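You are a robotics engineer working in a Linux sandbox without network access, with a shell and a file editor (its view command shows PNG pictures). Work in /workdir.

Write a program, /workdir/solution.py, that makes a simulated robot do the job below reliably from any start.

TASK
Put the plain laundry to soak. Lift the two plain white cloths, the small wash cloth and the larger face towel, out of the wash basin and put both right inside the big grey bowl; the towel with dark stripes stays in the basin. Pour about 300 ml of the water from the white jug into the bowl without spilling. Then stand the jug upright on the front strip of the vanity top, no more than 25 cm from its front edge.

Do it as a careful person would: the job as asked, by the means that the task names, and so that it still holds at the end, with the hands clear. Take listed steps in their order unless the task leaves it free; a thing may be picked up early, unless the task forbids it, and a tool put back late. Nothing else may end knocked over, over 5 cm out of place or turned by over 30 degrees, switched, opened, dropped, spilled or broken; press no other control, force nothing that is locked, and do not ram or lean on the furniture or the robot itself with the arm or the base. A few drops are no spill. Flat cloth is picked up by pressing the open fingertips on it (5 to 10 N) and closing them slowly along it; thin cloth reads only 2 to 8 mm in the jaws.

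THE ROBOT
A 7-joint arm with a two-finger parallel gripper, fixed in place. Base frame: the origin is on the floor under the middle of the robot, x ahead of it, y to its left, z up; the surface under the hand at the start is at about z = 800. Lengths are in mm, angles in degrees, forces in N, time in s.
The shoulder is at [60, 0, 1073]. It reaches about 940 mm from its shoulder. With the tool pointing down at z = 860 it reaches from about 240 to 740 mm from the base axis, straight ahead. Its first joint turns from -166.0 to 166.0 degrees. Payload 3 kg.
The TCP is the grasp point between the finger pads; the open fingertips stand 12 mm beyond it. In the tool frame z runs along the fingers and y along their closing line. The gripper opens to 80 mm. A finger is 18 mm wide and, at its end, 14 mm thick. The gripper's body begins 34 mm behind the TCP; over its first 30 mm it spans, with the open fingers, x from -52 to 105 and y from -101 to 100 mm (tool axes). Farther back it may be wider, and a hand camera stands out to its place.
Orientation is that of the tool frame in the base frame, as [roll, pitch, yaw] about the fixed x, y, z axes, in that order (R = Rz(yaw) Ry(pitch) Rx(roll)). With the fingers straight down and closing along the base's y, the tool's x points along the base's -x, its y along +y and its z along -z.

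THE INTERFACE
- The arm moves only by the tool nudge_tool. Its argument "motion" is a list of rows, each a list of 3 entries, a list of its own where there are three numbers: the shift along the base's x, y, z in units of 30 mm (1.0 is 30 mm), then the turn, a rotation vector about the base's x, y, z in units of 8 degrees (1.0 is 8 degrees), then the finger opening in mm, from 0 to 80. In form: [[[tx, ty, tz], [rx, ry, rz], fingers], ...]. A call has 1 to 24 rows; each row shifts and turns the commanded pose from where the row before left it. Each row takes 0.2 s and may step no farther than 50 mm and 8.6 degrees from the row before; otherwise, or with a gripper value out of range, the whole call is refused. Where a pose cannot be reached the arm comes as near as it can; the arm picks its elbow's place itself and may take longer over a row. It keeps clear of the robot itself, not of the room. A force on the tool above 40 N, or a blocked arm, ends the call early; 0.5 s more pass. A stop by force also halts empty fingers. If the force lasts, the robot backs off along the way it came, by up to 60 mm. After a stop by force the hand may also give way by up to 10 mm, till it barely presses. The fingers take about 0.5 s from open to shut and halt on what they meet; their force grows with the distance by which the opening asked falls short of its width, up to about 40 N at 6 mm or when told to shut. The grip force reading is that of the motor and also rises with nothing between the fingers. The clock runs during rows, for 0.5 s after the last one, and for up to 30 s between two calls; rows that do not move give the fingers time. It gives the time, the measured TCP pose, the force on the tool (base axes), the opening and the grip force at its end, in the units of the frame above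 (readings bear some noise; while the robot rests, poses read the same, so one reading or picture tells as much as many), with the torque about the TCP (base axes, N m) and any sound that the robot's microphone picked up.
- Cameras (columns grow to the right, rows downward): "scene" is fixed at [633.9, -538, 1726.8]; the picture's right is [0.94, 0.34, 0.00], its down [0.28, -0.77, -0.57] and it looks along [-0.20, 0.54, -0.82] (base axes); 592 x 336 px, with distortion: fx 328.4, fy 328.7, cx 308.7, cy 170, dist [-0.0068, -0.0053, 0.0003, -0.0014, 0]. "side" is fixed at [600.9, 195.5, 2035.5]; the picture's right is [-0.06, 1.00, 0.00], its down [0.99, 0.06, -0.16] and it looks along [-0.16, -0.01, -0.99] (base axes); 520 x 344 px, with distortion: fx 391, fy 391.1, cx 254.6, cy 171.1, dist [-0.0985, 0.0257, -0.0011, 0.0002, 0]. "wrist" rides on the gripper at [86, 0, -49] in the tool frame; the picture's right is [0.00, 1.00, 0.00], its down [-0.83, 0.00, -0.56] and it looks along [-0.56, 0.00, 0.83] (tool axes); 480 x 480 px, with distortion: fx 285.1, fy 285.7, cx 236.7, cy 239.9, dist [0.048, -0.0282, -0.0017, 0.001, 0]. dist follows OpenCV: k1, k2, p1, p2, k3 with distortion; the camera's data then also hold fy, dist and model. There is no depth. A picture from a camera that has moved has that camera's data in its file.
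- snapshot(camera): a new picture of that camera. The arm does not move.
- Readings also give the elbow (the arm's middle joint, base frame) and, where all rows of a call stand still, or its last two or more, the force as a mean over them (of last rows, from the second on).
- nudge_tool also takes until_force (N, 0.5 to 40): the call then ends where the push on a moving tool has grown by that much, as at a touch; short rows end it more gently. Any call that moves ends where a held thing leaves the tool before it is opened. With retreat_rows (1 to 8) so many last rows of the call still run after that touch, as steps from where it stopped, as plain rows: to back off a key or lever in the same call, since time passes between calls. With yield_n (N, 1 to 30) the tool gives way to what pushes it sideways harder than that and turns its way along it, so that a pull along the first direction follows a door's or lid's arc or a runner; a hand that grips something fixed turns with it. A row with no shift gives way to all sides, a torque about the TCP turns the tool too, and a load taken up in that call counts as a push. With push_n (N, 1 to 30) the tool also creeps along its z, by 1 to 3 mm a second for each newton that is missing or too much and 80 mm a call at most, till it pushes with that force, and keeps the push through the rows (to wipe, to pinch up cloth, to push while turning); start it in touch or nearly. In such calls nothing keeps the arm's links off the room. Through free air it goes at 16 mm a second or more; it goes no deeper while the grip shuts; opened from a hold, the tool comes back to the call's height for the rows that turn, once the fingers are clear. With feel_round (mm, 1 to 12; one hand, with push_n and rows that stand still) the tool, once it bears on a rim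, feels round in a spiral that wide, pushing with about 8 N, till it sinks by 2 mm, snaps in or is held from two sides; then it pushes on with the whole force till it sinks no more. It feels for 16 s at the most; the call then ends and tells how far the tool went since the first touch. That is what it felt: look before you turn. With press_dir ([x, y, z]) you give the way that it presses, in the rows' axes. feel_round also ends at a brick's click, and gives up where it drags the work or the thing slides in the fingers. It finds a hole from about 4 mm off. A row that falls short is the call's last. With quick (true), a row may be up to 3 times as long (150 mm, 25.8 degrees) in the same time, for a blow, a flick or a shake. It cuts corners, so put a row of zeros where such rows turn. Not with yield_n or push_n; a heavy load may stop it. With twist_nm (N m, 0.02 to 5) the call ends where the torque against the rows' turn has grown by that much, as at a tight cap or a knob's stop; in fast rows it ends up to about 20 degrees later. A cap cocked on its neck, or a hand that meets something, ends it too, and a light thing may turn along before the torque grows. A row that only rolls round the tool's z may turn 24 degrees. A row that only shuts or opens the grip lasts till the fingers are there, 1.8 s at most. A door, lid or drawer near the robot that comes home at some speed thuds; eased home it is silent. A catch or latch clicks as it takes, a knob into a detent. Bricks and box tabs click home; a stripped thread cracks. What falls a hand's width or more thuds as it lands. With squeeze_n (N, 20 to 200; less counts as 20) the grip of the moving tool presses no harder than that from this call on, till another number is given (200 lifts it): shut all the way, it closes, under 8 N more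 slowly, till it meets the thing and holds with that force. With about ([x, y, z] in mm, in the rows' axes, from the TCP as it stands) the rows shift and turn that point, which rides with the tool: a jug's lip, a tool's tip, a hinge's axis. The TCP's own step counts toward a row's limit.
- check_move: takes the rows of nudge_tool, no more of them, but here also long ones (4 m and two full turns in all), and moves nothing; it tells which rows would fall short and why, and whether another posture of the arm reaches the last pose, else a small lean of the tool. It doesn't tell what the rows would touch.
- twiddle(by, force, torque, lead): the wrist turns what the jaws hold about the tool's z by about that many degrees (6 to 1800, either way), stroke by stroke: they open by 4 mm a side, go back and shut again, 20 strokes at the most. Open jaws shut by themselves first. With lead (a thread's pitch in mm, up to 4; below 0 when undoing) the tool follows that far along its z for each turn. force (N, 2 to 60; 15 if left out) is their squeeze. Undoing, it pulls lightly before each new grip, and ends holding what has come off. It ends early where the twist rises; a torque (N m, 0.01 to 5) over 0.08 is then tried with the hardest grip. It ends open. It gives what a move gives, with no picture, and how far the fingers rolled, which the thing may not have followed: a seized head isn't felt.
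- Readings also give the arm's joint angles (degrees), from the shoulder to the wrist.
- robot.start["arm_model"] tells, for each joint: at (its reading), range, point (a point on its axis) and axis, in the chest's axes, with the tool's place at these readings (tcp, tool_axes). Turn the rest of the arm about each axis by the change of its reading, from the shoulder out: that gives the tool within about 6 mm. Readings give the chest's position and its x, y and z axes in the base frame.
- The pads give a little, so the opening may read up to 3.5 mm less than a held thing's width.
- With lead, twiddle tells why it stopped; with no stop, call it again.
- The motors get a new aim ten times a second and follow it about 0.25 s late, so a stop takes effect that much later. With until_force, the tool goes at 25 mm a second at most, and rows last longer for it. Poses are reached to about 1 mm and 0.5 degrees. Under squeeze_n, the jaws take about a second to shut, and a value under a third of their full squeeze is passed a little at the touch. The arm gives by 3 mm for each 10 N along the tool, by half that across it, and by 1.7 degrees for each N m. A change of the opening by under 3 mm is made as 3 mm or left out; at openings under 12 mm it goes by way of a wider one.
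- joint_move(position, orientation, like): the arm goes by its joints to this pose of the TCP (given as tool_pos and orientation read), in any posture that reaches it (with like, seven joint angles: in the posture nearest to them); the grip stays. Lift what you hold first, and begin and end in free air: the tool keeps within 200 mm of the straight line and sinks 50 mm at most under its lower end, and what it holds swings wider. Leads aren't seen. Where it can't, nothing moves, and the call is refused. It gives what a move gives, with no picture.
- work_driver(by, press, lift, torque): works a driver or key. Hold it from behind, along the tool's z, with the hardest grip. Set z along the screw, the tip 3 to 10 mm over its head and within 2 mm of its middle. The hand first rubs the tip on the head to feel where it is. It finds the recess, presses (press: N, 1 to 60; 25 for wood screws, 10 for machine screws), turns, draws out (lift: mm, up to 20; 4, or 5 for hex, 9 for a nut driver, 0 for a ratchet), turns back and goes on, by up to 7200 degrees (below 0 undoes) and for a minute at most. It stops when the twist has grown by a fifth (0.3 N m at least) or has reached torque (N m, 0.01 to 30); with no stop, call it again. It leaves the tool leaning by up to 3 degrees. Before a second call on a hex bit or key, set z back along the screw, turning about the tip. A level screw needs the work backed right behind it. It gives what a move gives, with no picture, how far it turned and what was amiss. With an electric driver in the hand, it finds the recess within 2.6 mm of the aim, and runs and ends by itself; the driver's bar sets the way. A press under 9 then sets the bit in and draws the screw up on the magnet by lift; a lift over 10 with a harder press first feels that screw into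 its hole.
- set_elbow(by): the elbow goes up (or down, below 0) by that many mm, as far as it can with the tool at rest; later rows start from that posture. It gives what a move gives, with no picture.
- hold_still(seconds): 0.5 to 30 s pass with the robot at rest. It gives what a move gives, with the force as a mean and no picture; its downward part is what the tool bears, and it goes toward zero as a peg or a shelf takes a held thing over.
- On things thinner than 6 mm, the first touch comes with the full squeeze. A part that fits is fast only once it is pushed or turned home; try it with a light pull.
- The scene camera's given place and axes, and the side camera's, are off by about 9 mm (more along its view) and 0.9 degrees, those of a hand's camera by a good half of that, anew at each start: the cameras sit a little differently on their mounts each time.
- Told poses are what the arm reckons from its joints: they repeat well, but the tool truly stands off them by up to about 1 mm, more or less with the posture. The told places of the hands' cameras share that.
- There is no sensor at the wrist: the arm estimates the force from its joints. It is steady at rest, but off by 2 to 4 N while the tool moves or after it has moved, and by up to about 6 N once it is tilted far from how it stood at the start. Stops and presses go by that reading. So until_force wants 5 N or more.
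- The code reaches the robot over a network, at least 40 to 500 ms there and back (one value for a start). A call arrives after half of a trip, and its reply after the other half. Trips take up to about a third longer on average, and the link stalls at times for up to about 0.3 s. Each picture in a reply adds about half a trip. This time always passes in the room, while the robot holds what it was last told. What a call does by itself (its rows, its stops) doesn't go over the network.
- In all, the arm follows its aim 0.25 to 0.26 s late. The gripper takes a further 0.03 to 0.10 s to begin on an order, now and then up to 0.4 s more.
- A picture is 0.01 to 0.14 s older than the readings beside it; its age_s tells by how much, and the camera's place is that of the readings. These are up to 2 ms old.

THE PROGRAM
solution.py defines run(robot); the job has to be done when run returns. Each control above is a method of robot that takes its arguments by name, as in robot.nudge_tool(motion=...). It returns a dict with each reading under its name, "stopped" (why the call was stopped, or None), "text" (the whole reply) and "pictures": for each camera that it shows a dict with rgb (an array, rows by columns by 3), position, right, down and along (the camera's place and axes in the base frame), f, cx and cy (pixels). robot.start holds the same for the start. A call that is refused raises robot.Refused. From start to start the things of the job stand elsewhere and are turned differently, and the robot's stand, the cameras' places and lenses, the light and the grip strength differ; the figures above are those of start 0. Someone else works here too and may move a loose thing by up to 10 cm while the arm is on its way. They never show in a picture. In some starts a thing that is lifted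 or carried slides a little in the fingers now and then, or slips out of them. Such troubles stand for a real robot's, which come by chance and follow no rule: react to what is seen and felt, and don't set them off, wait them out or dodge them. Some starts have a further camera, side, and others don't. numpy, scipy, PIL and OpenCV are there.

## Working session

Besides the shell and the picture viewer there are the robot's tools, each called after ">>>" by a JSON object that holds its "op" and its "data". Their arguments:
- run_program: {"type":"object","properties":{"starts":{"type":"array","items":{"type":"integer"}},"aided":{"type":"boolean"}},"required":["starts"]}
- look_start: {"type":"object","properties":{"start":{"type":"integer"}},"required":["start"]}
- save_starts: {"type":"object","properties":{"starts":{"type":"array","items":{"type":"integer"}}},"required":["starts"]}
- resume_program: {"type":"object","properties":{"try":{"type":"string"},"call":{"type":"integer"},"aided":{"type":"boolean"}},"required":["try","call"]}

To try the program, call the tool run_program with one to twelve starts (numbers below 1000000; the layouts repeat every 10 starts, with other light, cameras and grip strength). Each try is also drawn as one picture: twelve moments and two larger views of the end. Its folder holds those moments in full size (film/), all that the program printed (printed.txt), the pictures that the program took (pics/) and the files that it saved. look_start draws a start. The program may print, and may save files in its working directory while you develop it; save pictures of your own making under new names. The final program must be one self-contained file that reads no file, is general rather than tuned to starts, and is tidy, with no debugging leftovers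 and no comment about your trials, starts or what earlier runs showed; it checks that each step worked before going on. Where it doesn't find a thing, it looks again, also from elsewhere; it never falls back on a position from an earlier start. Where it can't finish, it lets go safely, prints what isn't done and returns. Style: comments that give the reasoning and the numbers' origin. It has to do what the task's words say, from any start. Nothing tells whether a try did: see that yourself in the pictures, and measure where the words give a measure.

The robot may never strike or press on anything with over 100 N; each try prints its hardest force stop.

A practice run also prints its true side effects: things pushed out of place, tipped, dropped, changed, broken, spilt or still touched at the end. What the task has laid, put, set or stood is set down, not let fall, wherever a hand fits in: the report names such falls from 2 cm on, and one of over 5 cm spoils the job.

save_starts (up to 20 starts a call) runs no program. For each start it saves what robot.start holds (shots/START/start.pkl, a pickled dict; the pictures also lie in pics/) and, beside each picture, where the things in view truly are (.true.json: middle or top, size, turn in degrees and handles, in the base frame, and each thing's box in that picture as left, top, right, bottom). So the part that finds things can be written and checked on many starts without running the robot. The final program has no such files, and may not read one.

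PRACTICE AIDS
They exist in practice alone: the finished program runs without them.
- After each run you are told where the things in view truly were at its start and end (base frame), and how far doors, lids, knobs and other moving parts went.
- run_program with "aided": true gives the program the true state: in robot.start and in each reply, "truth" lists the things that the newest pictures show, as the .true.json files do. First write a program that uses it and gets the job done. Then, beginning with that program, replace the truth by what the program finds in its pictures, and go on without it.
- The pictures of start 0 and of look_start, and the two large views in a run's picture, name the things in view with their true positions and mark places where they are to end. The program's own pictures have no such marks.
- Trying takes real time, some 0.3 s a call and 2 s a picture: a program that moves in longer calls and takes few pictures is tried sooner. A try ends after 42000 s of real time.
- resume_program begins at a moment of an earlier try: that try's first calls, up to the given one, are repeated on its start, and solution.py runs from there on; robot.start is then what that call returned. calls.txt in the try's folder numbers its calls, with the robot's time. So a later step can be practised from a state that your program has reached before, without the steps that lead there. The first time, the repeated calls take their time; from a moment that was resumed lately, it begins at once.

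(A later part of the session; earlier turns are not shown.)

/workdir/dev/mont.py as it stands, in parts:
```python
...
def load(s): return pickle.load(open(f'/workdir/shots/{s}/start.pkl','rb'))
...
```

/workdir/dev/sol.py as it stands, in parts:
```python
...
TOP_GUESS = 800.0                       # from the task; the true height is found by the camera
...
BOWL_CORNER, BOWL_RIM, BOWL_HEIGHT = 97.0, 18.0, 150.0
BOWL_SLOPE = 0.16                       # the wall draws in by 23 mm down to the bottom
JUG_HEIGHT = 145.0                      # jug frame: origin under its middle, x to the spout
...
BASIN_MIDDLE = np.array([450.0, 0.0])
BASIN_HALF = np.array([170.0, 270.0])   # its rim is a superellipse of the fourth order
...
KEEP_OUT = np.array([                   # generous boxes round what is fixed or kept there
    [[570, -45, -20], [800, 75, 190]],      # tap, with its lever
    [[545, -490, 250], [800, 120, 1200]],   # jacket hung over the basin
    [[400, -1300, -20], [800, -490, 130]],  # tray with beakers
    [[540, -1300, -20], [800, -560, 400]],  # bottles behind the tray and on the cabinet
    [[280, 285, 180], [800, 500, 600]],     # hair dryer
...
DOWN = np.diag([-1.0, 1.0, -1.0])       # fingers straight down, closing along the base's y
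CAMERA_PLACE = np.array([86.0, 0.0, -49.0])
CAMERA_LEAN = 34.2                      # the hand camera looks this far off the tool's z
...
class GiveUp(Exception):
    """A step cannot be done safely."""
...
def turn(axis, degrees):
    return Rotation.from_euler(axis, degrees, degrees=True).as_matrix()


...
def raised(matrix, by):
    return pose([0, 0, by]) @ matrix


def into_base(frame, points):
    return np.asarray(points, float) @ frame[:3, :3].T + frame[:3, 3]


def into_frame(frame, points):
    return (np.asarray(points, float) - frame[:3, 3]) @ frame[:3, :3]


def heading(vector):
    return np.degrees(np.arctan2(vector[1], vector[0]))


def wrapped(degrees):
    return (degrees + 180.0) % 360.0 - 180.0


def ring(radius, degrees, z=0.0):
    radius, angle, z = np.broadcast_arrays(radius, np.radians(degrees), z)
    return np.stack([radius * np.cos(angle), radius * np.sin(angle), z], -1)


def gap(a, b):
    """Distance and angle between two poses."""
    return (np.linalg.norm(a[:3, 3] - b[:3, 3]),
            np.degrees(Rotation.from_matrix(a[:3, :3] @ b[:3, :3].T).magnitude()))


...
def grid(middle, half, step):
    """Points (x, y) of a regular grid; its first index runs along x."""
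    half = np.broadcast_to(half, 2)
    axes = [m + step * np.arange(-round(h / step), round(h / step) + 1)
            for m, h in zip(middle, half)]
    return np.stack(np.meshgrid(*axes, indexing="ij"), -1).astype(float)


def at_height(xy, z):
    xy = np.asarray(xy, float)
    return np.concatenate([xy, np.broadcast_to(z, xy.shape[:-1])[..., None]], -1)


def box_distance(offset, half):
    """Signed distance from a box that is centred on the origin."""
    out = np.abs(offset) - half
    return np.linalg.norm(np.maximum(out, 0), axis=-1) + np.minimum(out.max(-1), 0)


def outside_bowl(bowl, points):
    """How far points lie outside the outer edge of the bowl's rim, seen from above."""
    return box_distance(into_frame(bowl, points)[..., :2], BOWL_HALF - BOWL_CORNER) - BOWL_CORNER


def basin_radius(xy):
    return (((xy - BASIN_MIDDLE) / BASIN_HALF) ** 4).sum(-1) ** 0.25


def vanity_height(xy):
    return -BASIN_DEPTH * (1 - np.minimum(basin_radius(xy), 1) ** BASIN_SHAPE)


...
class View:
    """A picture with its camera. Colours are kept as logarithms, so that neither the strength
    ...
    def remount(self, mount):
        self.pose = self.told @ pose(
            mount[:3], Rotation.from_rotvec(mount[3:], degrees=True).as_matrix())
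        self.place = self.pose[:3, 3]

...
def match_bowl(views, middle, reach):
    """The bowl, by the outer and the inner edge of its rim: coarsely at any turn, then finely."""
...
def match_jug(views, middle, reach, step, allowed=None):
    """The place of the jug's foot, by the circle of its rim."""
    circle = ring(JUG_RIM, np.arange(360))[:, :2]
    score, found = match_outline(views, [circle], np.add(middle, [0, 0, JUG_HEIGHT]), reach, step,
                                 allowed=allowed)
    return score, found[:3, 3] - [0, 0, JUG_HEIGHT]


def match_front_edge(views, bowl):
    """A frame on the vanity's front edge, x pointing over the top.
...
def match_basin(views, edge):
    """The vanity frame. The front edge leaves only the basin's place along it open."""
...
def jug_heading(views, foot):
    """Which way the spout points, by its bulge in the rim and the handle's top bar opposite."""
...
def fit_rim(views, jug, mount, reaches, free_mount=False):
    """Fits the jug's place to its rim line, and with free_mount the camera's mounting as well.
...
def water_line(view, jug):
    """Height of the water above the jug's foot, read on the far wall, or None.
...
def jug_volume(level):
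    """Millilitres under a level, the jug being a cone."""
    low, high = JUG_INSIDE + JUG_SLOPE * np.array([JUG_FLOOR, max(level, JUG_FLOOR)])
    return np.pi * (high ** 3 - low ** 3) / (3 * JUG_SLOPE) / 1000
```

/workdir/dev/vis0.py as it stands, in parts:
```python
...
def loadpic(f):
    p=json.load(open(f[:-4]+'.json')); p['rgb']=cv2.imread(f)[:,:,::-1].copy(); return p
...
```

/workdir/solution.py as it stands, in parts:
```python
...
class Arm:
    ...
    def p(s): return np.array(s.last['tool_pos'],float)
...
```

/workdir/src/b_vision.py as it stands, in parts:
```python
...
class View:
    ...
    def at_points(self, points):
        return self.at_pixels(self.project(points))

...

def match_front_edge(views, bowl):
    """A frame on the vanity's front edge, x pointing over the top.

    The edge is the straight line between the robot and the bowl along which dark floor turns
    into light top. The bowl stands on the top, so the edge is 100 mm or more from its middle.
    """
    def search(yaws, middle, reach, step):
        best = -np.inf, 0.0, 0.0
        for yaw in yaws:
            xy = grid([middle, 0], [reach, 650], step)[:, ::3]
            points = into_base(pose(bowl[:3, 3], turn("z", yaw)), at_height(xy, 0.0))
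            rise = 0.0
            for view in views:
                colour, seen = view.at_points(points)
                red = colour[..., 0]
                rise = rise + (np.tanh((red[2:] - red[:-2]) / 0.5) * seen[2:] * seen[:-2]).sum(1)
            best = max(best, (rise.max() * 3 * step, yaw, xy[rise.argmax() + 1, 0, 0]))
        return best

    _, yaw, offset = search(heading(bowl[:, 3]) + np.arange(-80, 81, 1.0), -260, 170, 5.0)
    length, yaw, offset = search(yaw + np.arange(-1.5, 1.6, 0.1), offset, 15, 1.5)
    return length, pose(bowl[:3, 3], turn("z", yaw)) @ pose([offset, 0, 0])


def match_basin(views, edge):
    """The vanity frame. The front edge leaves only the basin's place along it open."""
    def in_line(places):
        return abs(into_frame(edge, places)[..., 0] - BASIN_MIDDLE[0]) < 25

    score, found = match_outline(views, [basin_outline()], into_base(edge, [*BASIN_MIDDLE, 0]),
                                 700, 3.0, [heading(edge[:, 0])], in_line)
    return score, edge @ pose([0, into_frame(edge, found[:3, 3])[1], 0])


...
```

```bash
cd /workdir/src; cat > d_arm.py <<'E'
# ------------------------------------------------------------------------------------------
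# The room as an obstacle, and the arm
# ------------------------------------------------------------------------------------------

class Room:
    """Where things have been found to be; None for what has not been found yet."""

    def __init__(self):
        self.top = TOP_GUESS
        self.vanity = self.bowl = self.jug = None
        xy = grid(BASIN_MIDDLE, BASIN_HALF + 10, 4.0).reshape(-1, 2)
        self.basin = cKDTree(at_height(xy, vanity_height(xy)))

    def distance(self, points, with_jug=True):
        """From each point to the nearest thing; below zero inside one."""
        height = points[..., 2] - self.top
        if self.vanity is None or self.bowl is None:
            return height - BOWL_HEIGHT         # unsurveyed: keep above all that stands there
        local = into_frame(self.vanity, points)
        nearest = np.where(local[..., 0] < 0, np.hypot(local[..., 0], np.maximum(height, 0)),
                           height)
        sunk = (basin_radius(local[..., :2]) < 1) & (height < 100)
        nearest[sunk] = self.basin.query(local[sunk])[0] * np.sign(
            height[sunk] - vanity_height(local[sunk][:, :2]))
        others = [box_distance(local - (low + high) / 2, (high - low) / 2)
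                  for low, high in KEEP_OUT]
        out = outside_bowl(self.bowl, points)
        inside = -out - BOWL_RIM - BOWL_SLOPE * np.maximum(BOWL_HEIGHT - height, 0)
        others.append(np.hypot(np.maximum(np.maximum(out, inside), 0),
                               np.maximum(height - BOWL_HEIGHT, 0)))
        if self.jug is None:
            others.append(height - JUG_HEIGHT)
        elif with_jug:
            x, y, _ = np.moveaxis(into_frame(self.jug, points), -1, 0)
            beside = np.min([np.hypot(x - middle, y) - radius for middle, radius in
                             ((0, 61), (45, 27), (-80, 20))], axis=0)   # body, spout, handle
            others.append(np.hypot(np.maximum(beside, 0), np.maximum(height - JUG_HEIGHT, 0)))
        return np.min([nearest] + others, axis=0)


def split_pose(matrix):
    """Place, lean of the fingers from straight down, and spin about them.

    The last joint lets the hand spin from -119 to 209 degrees against the arm's own direction.
    Counting the spin within that span makes every interpolation go the way round that is open.
    """
    lean = Rotation.align_vectors([matrix[:3, 2]], [[0, 0, -1]])[0]
    middle = heading(matrix[:3, 3] - 200 * matrix[:3, 2]) + 45
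    spin = heading((lean.inv().as_matrix() @ matrix[:3, :3] @ DOWN)[:, 0])
    return np.r_[matrix[:3, 3], lean.as_rotvec(degrees=True), middle + wrapped(spin - middle)]


def between(a, b, mm=40.0, degrees=7.0, steps=None):
    """Poses on a straight way from a (left out) to b, in steps of no more than mm and degrees."""
    a, b = split_pose(a), split_pose(b)
    if steps is None:
        steps = int(max(np.linalg.norm((b - a)[:3]) / mm,
                        np.linalg.norm((b - a)[3:]) / degrees)) + 1
    parts = a + (b - a) * np.linspace(0, 1, steps + 1)[1:, None]
    poses = np.tile(np.eye(4), (steps, 1, 1))
    poses[:, :3, 3] = parts[:, :3]
    poses[:, :3, :3] = (Rotation.from_rotvec(parts[:, 3:6], degrees=True).as_matrix()
                        @ turn("z", parts[:, 6:]) @ DOWN)
    return poses


def through(stops, **pace):
    return np.concatenate([between(a, b, **pace) for a, b in zip(stops, stops[1:])])


def look_pose(target, distance, yaw, slant, sideways=0.0):
    """The hand's pose at which its camera looks at target, slant degrees off straight down."""
    axes = turn("z", yaw) @ turn("x", sideways) @ turn("y", CAMERA_LEAN - slant) @ DOWN
    camera = target - distance * axes @ turn("y", -CAMERA_LEAN)[:, 2]
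    return pose(camera - axes @ CAMERA_PLACE, axes)


class ArmModel:
    """Foretells the arm's postures along a path. The controller was seen to take the least
    joint motion for each small step, to within about 2 degrees over a long move."""

    # Balls that cover the links: joint that carries it, place from the shoulder with the arm
    # stretched straight up, radius.
    LINKS = np.array([
        [2, 0, 0, 230, 58], [2, 82, 45, 316, 62], [3, 82, -45, 316, 62], [3, 0, 0, 400, 62],
        [4, 0, 0, 475, 60], [4, 0, 50, 520, 50], [4, 0, 80, 565, 36], [4, 0, 88, 605, 36],
        [4, 0, 93, 645, 40], [4, 0, 70, 700, 62], [5, 0, 0, 700, 56], [5, -85, 0, 670, 58],
        [5, -85, 0, 720, 56], [6, -88, 0, 780, 50]], float)
    # The same for the gripper's body, the camera and its bracket, in the tool frame.
    HAND = np.array([[x, y, z, 12] for x in (-40, 20) for y in (-89, -45, 0, 45, 89)
                     for z in (-46, -90)]
                    + [[86, -10, -58, 25], [86, 10, -58, 25], [60, 0, -85, 25]], float)

    def __init__(self, start):
        model = start["arm_model"]
        chest = pose(start["chest position"], np.array(start["chest axes"]).T)
        self.at, self.range = np.array(model["at"]), np.array(model["range"])
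        self.points = into_base(chest, model["point"])
        self.axes = np.array(model["axis"]) @ chest[:3, :3].T
        self.axes /= np.linalg.norm(self.axes, axis=1)[:, None]
        self.tool = chest @ pose(model["tcp"], np.array(model["tool_axes"]).T)
        carriers = self.LINKS[:, 0].astype(int)
        upright = self.moves(np.zeros((1, 7)))[0][carriers]
        links = [into_frame(move, self.points[0] + ball[1:4])
                 for move, ball in zip(upright, self.LINKS)]
        self.balls = np.vstack([links, into_base(self.tool, self.HAND[:, :3])])
        self.carriers = np.r_[carriers, np.full(len(self.HAND), 6)]
        self.radii = np.r_[self.LINKS[:, 4], self.HAND[:, 3]]

    def moves(self, joints):
        """For each set of joint angles, how each link has moved from the start posture."""
        spins = self.axes * (joints - self.at)[..., None]
        moves = np.tile(np.eye(4), (len(joints), 7, 1, 1))
        moves[..., :3, :3] = Rotation.from_rotvec(
            spins.reshape(-1, 3), degrees=True).as_matrix().reshape(-1, 7, 3, 3)
        moves[..., :3, 3] = self.points - self.carried(moves, self.points)
        for joint in range(1, 7):
            moves[:, joint] = moves[:, joint - 1] @ moves[:, joint]
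        return moves

    @staticmethod
    def carried(moves, points):
        return np.einsum("nkij,kj->nki", moves[..., :3, :3], points) + moves[..., :3, 3]

    def step(self, joints, goals):
        """One Newton step towards the goals, and how far off they were (m and rad)."""
        moves = self.moves(joints)
        tool = moves[:, 6] @ self.tool
        twist = Rotation.from_matrix(goals[:, :3, :3] @ tool[:, :3, :3].swapaxes(1, 2))
        error = np.c_[(goals[:, :3, 3] - tool[:, :3, 3]) / 1000, twist.as_rotvec()]
        axes = np.einsum("nkij,kj->nki", moves[..., :3, :3], self.axes)
        levers = (tool[:, None, :3, 3] - self.carried(moves, self.points)) / 1000
        effect = np.concatenate([np.cross(axes, levers), axes], -1)
        damped = effect.swapaxes(1, 2) @ effect + 2e-4 * np.eye(6)
        change = (effect @ np.linalg.solve(damped, error[..., None]))[..., 0]
        return joints + np.clip(np.degrees(change), -20, 20), np.linalg.norm(error, axis=1)

    def rehearse(self, joints, paths, room, with_jug=True):
        """For paths of equal length: the degrees that the joints have to spare on each, and
        the gap between arm and room at each step."""
        paths = np.asarray(paths)
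        joints = np.tile(np.asarray(joints, float), (len(paths), 1))
        spare, balls = np.full(len(paths), np.inf), []
        for goals in paths.swapaxes(0, 1):
            for _ in range(4):
                joints, miss = self.step(joints, goals)
            to_limit = np.minimum(joints - self.range[:, 0], self.range[:, 1] - joints).min(1)
            to_stretch = joints[:, 3] - 30      # at 27 degrees the elbow is fully stretched
            spare = np.minimum(spare, np.where(miss < 0.003, np.minimum(to_limit, to_stretch), -99))
            balls.append(self.carried(self.moves(joints)[:, self.carriers], self.balls))
        return spare, (room.distance(np.stack(balls, 1), with_jug) - self.radii).min(-1)


class Arm:
    """Moves the hand through poses and keeps the latest readings."""

    def __init__(self, robot, room):
        self.robot, self.room = robot, room
        self.model = ArmModel(robot.start)
        self.reading = robot.start
        self.opening = 80.0
        self.mount = np.zeros(6)

    @property
    def pose(self):
        return pose(self.reading["tool_pos"], turn("xyz", self.reading["orientation"]))

    @property
    def width(self):
        return self.reading["width"]

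    def bearing(self, place):
        """The direction in which a place lies from the shoulder."""
        return heading(place[:3] - self.model.points[0])

    def picture(self, camera="wrist"):
        picture = self.robot.snapshot(camera=camera)["pictures"][camera]
        return View(picture, self.mount, True) if camera == "wrist" else View(picture)

    def rehearse(self, plans, steps=8, with_jug=True):
        paths = [through([self.pose, *stops], steps=steps) for stops in plans]
        return self.model.rehearse(self.reading["joint angles"], paths, self.room, with_jug)

    def move(self, stops, mm=40.0, degrees=7.0, **options):
        """Goes straight from stop to stop at mm and degrees a row (0.2 s); False if stopped."""
        poses = [self.pose, *through([self.pose, *stops], mm=mm, degrees=degrees)]
        rows = []
        for a, b in zip(poses, poses[1:]):
            spin = Rotation.from_matrix(b[:3, :3] @ a[:3, :3].T).as_rotvec(degrees=True)
            parts = int(np.linalg.norm(spin) / 8.4) + 1
            rows += [[((b - a)[:3, 3] / 30 / parts).tolist(), (spin / 8 / parts).tolist(),
                      self.opening]] * parts
        for first in range(0, len(rows), 24):
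            self.reading = self.robot.nudge_tool(motion=rows[first:first + 24], **options)
            if self.reading["stopped"]:
                return False
        return True

    def grip(self, opening, **options):
        self.opening = float(opening)
        self.reading = self.robot.nudge_tool(motion=[[[0, 0, 0], [0, 0, 0], self.opening]],
                                             **options)

    def route(self, goal):
        """Stops that lead to goal through free air, straight or over a higher level, or None."""
        here = self.pose
        plans = [between(here, goal, steps=3)]
        for level in (max(here[2, 3], goal[2, 3]), self.room.top + 280, self.room.top + 400):
            plans.append([raised(p, max(level - p[2, 3], 0)) for p in (here, goal)] + [goal])
        # With the fingers straight down in front of the robot, every joint has room to unwind.
        bearing = self.bearing((here[:3, 3] + goal[:3, 3]) / 2)
        easy = pose(ring(450.0, bearing, self.room.top + 330), turn("z", bearing + 45) @ DOWN)
        plans.append([raised(here, max(self.room.top + 230 - here[2, 3], 0)), easy, goal])
        spare, gaps = self.rehearse(plans, steps=12)
        for stops, degrees, free in zip(plans, spare, gaps):
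            # Near something already, the way need only not lead nearer.
            if degrees > 0 and free[-1] > 10 and free.min() > min(20, free[0] - 3, free[-1] - 3):
                return [goal] if stops is plans[0] else stops
        return None

    def travel(self, goal, **pace):
        """Goes to goal through free air; False if there is no way or it was not reached."""
        stops = self.route(goal)
        return stops is not None and self.move(stops, **pace) and gap(self.pose, goal)[0] < 10

    def look(self, target, distance, yaw, slant, sideways=0.0):
        """A picture of target from the place asked for or one near it; None if out of reach."""
        for swing, nearer in ((0, 1), (25, 1), (-25, 1), (0, 0.85), (50, 1), (-50, 1)):
            if self.travel(look_pose(target, distance * nearer, yaw + swing, slant, sideways)):
                return self.picture()
        return None


E
cat > e_survey.py <<'E'
# ------------------------------------------------------------------------------------------
# Step 1: survey
# ------------------------------------------------------------------------------------------

# Outline scores: things in plain view reach 0.7 to 0.9, clutter stays under 0.4.
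FOUND = 0.5


def find_bowl(arm):
    """Looks down into the bowl, first where it was last seen. Gives that view."""
    room = arm.room

    def guesses():
        if room.bowl is not None:
            yield room.bowl[:3, 3]
        for camera in ("scene", "side"):
            if camera in arm.robot.start["pictures"]:
                score, bowl = match_bowl([arm.picture(camera)], [350, 0, room.top], 650)
                if score > FOUND:
                    yield bowl[:3, 3]
        yield from ring(520.0, [0, -45, 45, -90, 90], room.top)     # sweep the whole reach

    for place in guesses():
        for _ in range(2):
            view = arm.look(place + [0, 0, 60], 520, arm.bearing(place), 15)
            score, bowl = match_bowl([view], place, 300) if view else (0, None)
            if score < FOUND:
                break
            if np.linalg.norm(bowl[:3, 3] - place) < 110:
                room.bowl = bowl
                return view
            place = bowl[:3, 3]             # seen at the picture's side: look straight at it
    raise GiveUp("the grey bowl was not found")


def find_vanity(arm, views):
    """Looks along the top beside the bowl till front edge and basin are both seen."""
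    room = arm.room
    for along in (430, 250, 650, -430):
        _, edge = match_front_edge(views, room.bowl)
        view = arm.look(into_base(edge, [330, along, 0]), 640, heading(edge[:, 0]), 25)
        if view:
            views.append(view)
            if place_vanity(room, views):
                return
    raise GiveUp("the vanity's front edge and basin were not found")


def place_vanity(room, views):
    length, edge = match_front_edge(views, room.bowl)
    score, vanity = match_basin(views[1:], edge)
    found = length > 400 and score > 0.2    # the basin's rim is faint, white on white
    if found:
        room.vanity = vanity
    return found


def spot_jug(arm, view, near, reach):
    """The jug's foot if the view shows its rim over a free part of the top, else None."""
    room = arm.room

    def free(places):
        local = into_frame(room.vanity, places)[..., :2]
        return ((local[..., 0] > 0) & (basin_radius(local) > 1)
                & (outside_bowl(room.bowl, places) > 30))

    score, foot = match_jug([view], [*near[:2], room.top], reach, 2.0, free)
    return foot if score > FOUND else None


def search_jug(arm):
    """Looks down on the front of the top, stretch by stretch."""
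    for along in (0, -220, 200, -600):
        place = into_base(arm.room.vanity, [170, along, 70])
        view = arm.look(place, 500, arm.bearing(place), 15)
        foot = spot_jug(arm, view, place, 330) if view else None
        if foot is not None:
            return foot
    raise GiveUp("the white jug was not found standing on the top")


def measure_jug(arm, foot, calibrate=False):
    """Looks into the jug from several sides. Notes its pose and gives the millilitres in it."""
    room = arm.room
    # (distance, side, slant): at a slant of 27 degrees the far wall shows down to the bottom.
    stations = [(240, -50, 27), (240, 60, 27)]
    if calibrate:
        stations = [(430, 0, 12), (280, 0, 50), (240, -80, 27), (250, 20, 0), (240, 130, 27)]
    for attempt in range(4):
        room.jug = pose(foot) if room.jug is None else pose(foot, room.jug[:3, :3])
        views = [arm.look(foot + [0, 0, 100], distance, arm.bearing(foot) + side + 15 * attempt,
                          slant) for distance, side, slant in stations]
        views = [view for view in views if view]
        feet = [spot_jug(arm, view, foot, 130) for view in views]
        # Views that disagree by more than the camera's error: it was moved in between.
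        if (len(views) >= max(2, len(stations) - 1) and all(f is not None for f in feet)
                and np.ptp(feet, axis=0).max() < 30):
            jug, mount = pose(np.mean(feet, axis=0)), arm.mount
            for reaches in ((14, 7, 3), (3, 2)):
                jug, mount, share = fit_rim(views, jug, mount, reaches, calibrate)
                score, yaw = jug_heading(views, jug[:3, 3])
                jug = pose(jug[:3, 3], turn("z", yaw))
            levels = [water_line(view, jug) for view in views
                      if abs(view.pose[2, 2] + np.cos(np.radians(27))) < 0.03]
            levels = [level for level in levels if level is not None]
            print("DBG jug", jug[:3, 3], yaw, mount, "share", share, "head", score, levels, np.ptp(feet, axis=0))
            if share > 0.15 and score > 0.3 and levels and np.ptp(levels) < 3:
                room.jug, arm.mount = jug, mount
                return jug_volume(np.mean(levels))
        foot = search_jug(arm)
    raise GiveUp("the jug and its water level could not be measured")


def survey(arm):
    room = arm.room
    views = [find_bowl(arm)]
    find_vanity(arm, views)
    foot = spot_jug(arm, views[-1], into_base(room.vanity, [170, 0, 0]), 400)
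    measure_jug(arm, search_jug(arm) if foot is None else foot, calibrate=True)
    # The jug's foot tells the top's height; with that and the camera's true mounting, the
    # first pictures give bowl and vanity to a few millimetres.
    room.top = room.jug[2, 3]
    for view in views:
        view.remount(arm.mount)
    _, room.bowl = match_bowl(views[:1], [*room.bowl[:2, 3], room.top], 40)
    if not place_vanity(room, views):
        find_vanity(arm, views)


E
cd ..; cat > dev/x_collect.py <<'E'
def run(robot):
    import pickle, time
    np.set_printoptions(precision=2, suppress=True, linewidth=200)
    t=time.time()
    room = Room(); arm = Arm(robot, room)
    survey(arm)
    print('survey',time.time()-t, arm.reading['time'],'top',room.top,'bowl',room.bowl[:3,3],heading(room.bowl[:,0]),'van',room.vanity[:3,3],heading(room.vanity[:,0]))
    yaw=heading(room.vanity[:,0]); pics=[]
    for tgt,d,y,sl,sd in [((450,-30,-80),440,180,-12,0),((450,-30,-80),440,180,-12,14),((450,-30,-80),440,180,-24,0),((450,-30,-80),440,180,-12,-14),((450,-30,-80),420,180,-2,0),
                          ((450,-30,-80),470,0,30,0),((450,-30,-80),470,0,30,14),((450,-30,-80),470,0,18,0),((450,-30,-80),470,0,30,-14)]:
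        g=look_pose(into_base(room.vanity,tgt),d,yaw+y,sl,sd)
        sp,ga=arm.rehearse([[g]],steps=30)
        ok=arm.travel(g); print(ok,sp,ga.min(),arm.reading['joint angles'],arm.reading['stopped'])
        pics.append(robot.snapshot(camera='wrist')['pictures']['wrist'] if ok else None)
    pickle.dump(dict(pics=pics,mount=arm.mount,top=room.top,bowl=room.bowl,jug=room.jug,vanity=room.vanity),open('basin.pkl','wb'))
    print('real',time.time()-t, time.strftime('%X'))
E
cat src/*.py dev/x_collect.py > solution.py; cat src/*.py > dev/sol.py; cd dev; cat > t2.py <<'E'
from sol import *
import pickle,time,glob
from vis0 import loadpic
np.set_printoptions(precision=2,suppress=True,linewidth=200)
class Rb: start=pickle.load(open('/workdir/shots/0/start.pkl','rb'))
room=Room();arm=Arm(Rb,room)
t=time.time();print(arm.route(look_pose(np.array([438,-58,860.]),520,0,15)),time.time()-t)
room.vanity=pose([256,189,800],turn('z',1))@pose([0,193,0]);room.bowl=pose([438,-58,800],turn('z',-89));room.jug=pose([429,378,800],turn('z',49))
g=look_pose(into_base(room.vanity,(450,-30,-80)),440,181,-12)
t=time.time();print(arm.rehearse([[g]],steps=20),time.time()-t)
fs=sorted(glob.glob('/workdir/runs/004_start0/pics/*wrist.png'))
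views=[View(loadpic(fs[k]),on_hand=True) for k in(0,1,4,6,10)]
foot=np.array([429,378,800.]);feet=[spot_jug(arm,v,foot,130) for v in views];print(np.array(feet))
jug,mount=pose(np.mean(feet,0)),arm.mount;t=time.time()
for re in((14,7,3),(3,2)):
    jug,mount,sh=fit_rim(views,jug,mount,re,True);sc,yaw=jug_heading(views,jug[:3,3]);jug=pose(jug[:3,3],turn('z',yaw));print(jug[:3,3],mount,sh,sc,yaw,time.time()-t)
print([water_line(v,jug) for v in views])
vs=[View(loadpic(f'/workdir/runs/002_start0/pics/{k}_wrist.png'),mount,True) for k in('031','000')]
t=time.time();l,e=match_front_edge(vs,room.bowl);s,v=match_basin(vs[1:],e);print(l,s,v[:3,3],heading(v[:,0]),room.vanity[:3,3],time.time()-t)
E
python3 t2.py
```

```text
[array([[  -0.94,    0.  ,   -0.33,  368.52],
       [   0.  ,    1.  ,    0.  ,  -58.  ],
       [   0.33,    0.  ,   -0.94, 1287.72],
       [   0.  ,    0.  ,    0.  ,    1.  ]])] 0.03376269340515137
(array([45.41]), array([[296.62, 292.51, 283.74, 268.2 , 254.93, 244.1 , 235.77, 225.31, 211.69, 199.13, 183.41, 168.39, 154.38, 141.7 , 131.32, 124.05, 120.41, 120.13, 115.8 , 106.83]])) 0.014020442962646484
[[431. 388. 800.]
 [437. 376. 800.]
 [431. 372. 800.]
 [423. 384. 800.]
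 [441. 378. 800.]]
[429.13 378.48 801.16] [ 0.86 -2.17 10.75  0.29 -0.65 -0.75] 0.6153846153846154 0.7432283282398687 49.0 0.5603985786437988
[429.02 378.3  801.48] [ 1.88 -1.97  9.84  0.3  -0.9  -0.59] 0.7032967032967034 0.7379815959849465 49.0 1.0830414295196533
[np.float64(53.5), None, np.float64(53.0), np.float64(54.0), None]
155.93681 0.33243418 [372.92 319.66 800.  ] -83.7432262903989 [252.63 381.97 800.  ] 0.2860376834869385
```

```bash
cd /workdir; python3 - <<'E'
s=open('src/b_vision.py').read()
a=s.index('def match_front_edge');b=s.index('def match_basin')
s=s[:a]+'''def match_front_edge(views, bowl):
    """A frame on the vanity's front edge, x pointing over the top, and the length of it seen.

    The edge is the longest straight line between robot and bowl along which dark floor turns
    into light top. It can be no nearer than 90 mm to the middle of either.
    """
    def search(yaws, middle, reach, step):
        best = 0.0, yaws[0], middle
        for yaw in yaws:
            frame = pose(bowl[:3, 3], turn("z", yaw))
            xy = grid([middle, 0], [reach, 650], step)[:, ::3]
            points = into_base(frame, at_height(xy, 0.0))
            rise = 0.0
            for view in views:
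                colour, seen = view.at_points(points)
                red = colour[..., 0]
                rise = rise + (np.tanh((red[2:] - red[:-2]) / 0.5) * seen[2:] * seen[:-2]).sum(1)
            offsets = xy[1:-1, 0, 0]
            rise *= offsets > into_frame(frame, [0, 0, 0])[0] + 90
            best = max(best, (rise.max() * 3 * step, yaw, offsets[rise.argmax()]))
        return best

    length, yaw, offset = search(heading(bowl[:, 3]) + np.arange(-80, 81, 0.7), -260, 170, 5.0)
    _, yaw, offset = search(yaw + np.arange(-1.5, 1.6, 0.1), offset, 15, 1.5)
    return length, pose(bowl[:3, 3], turn("z", yaw)) @ pose([offset, 0, 0])


'''+s[b:]
open('src/b_vision.py','w').write(s)
E
sed -i 's/^    found = length > 400/    print("DBG edge", length, score)\n&/' src/e_survey.py
cat src/*.py dev/x_collect.py > solution.py; cat src/*.py > dev/sol.py; cd dev; python3 t2.py | tail -1
```

```text
300.67612 0.48790374 [255.51 413.79 800.  ] -3.443226290398557 [252.63 381.97 800.  ] 0.3702065944671631
```

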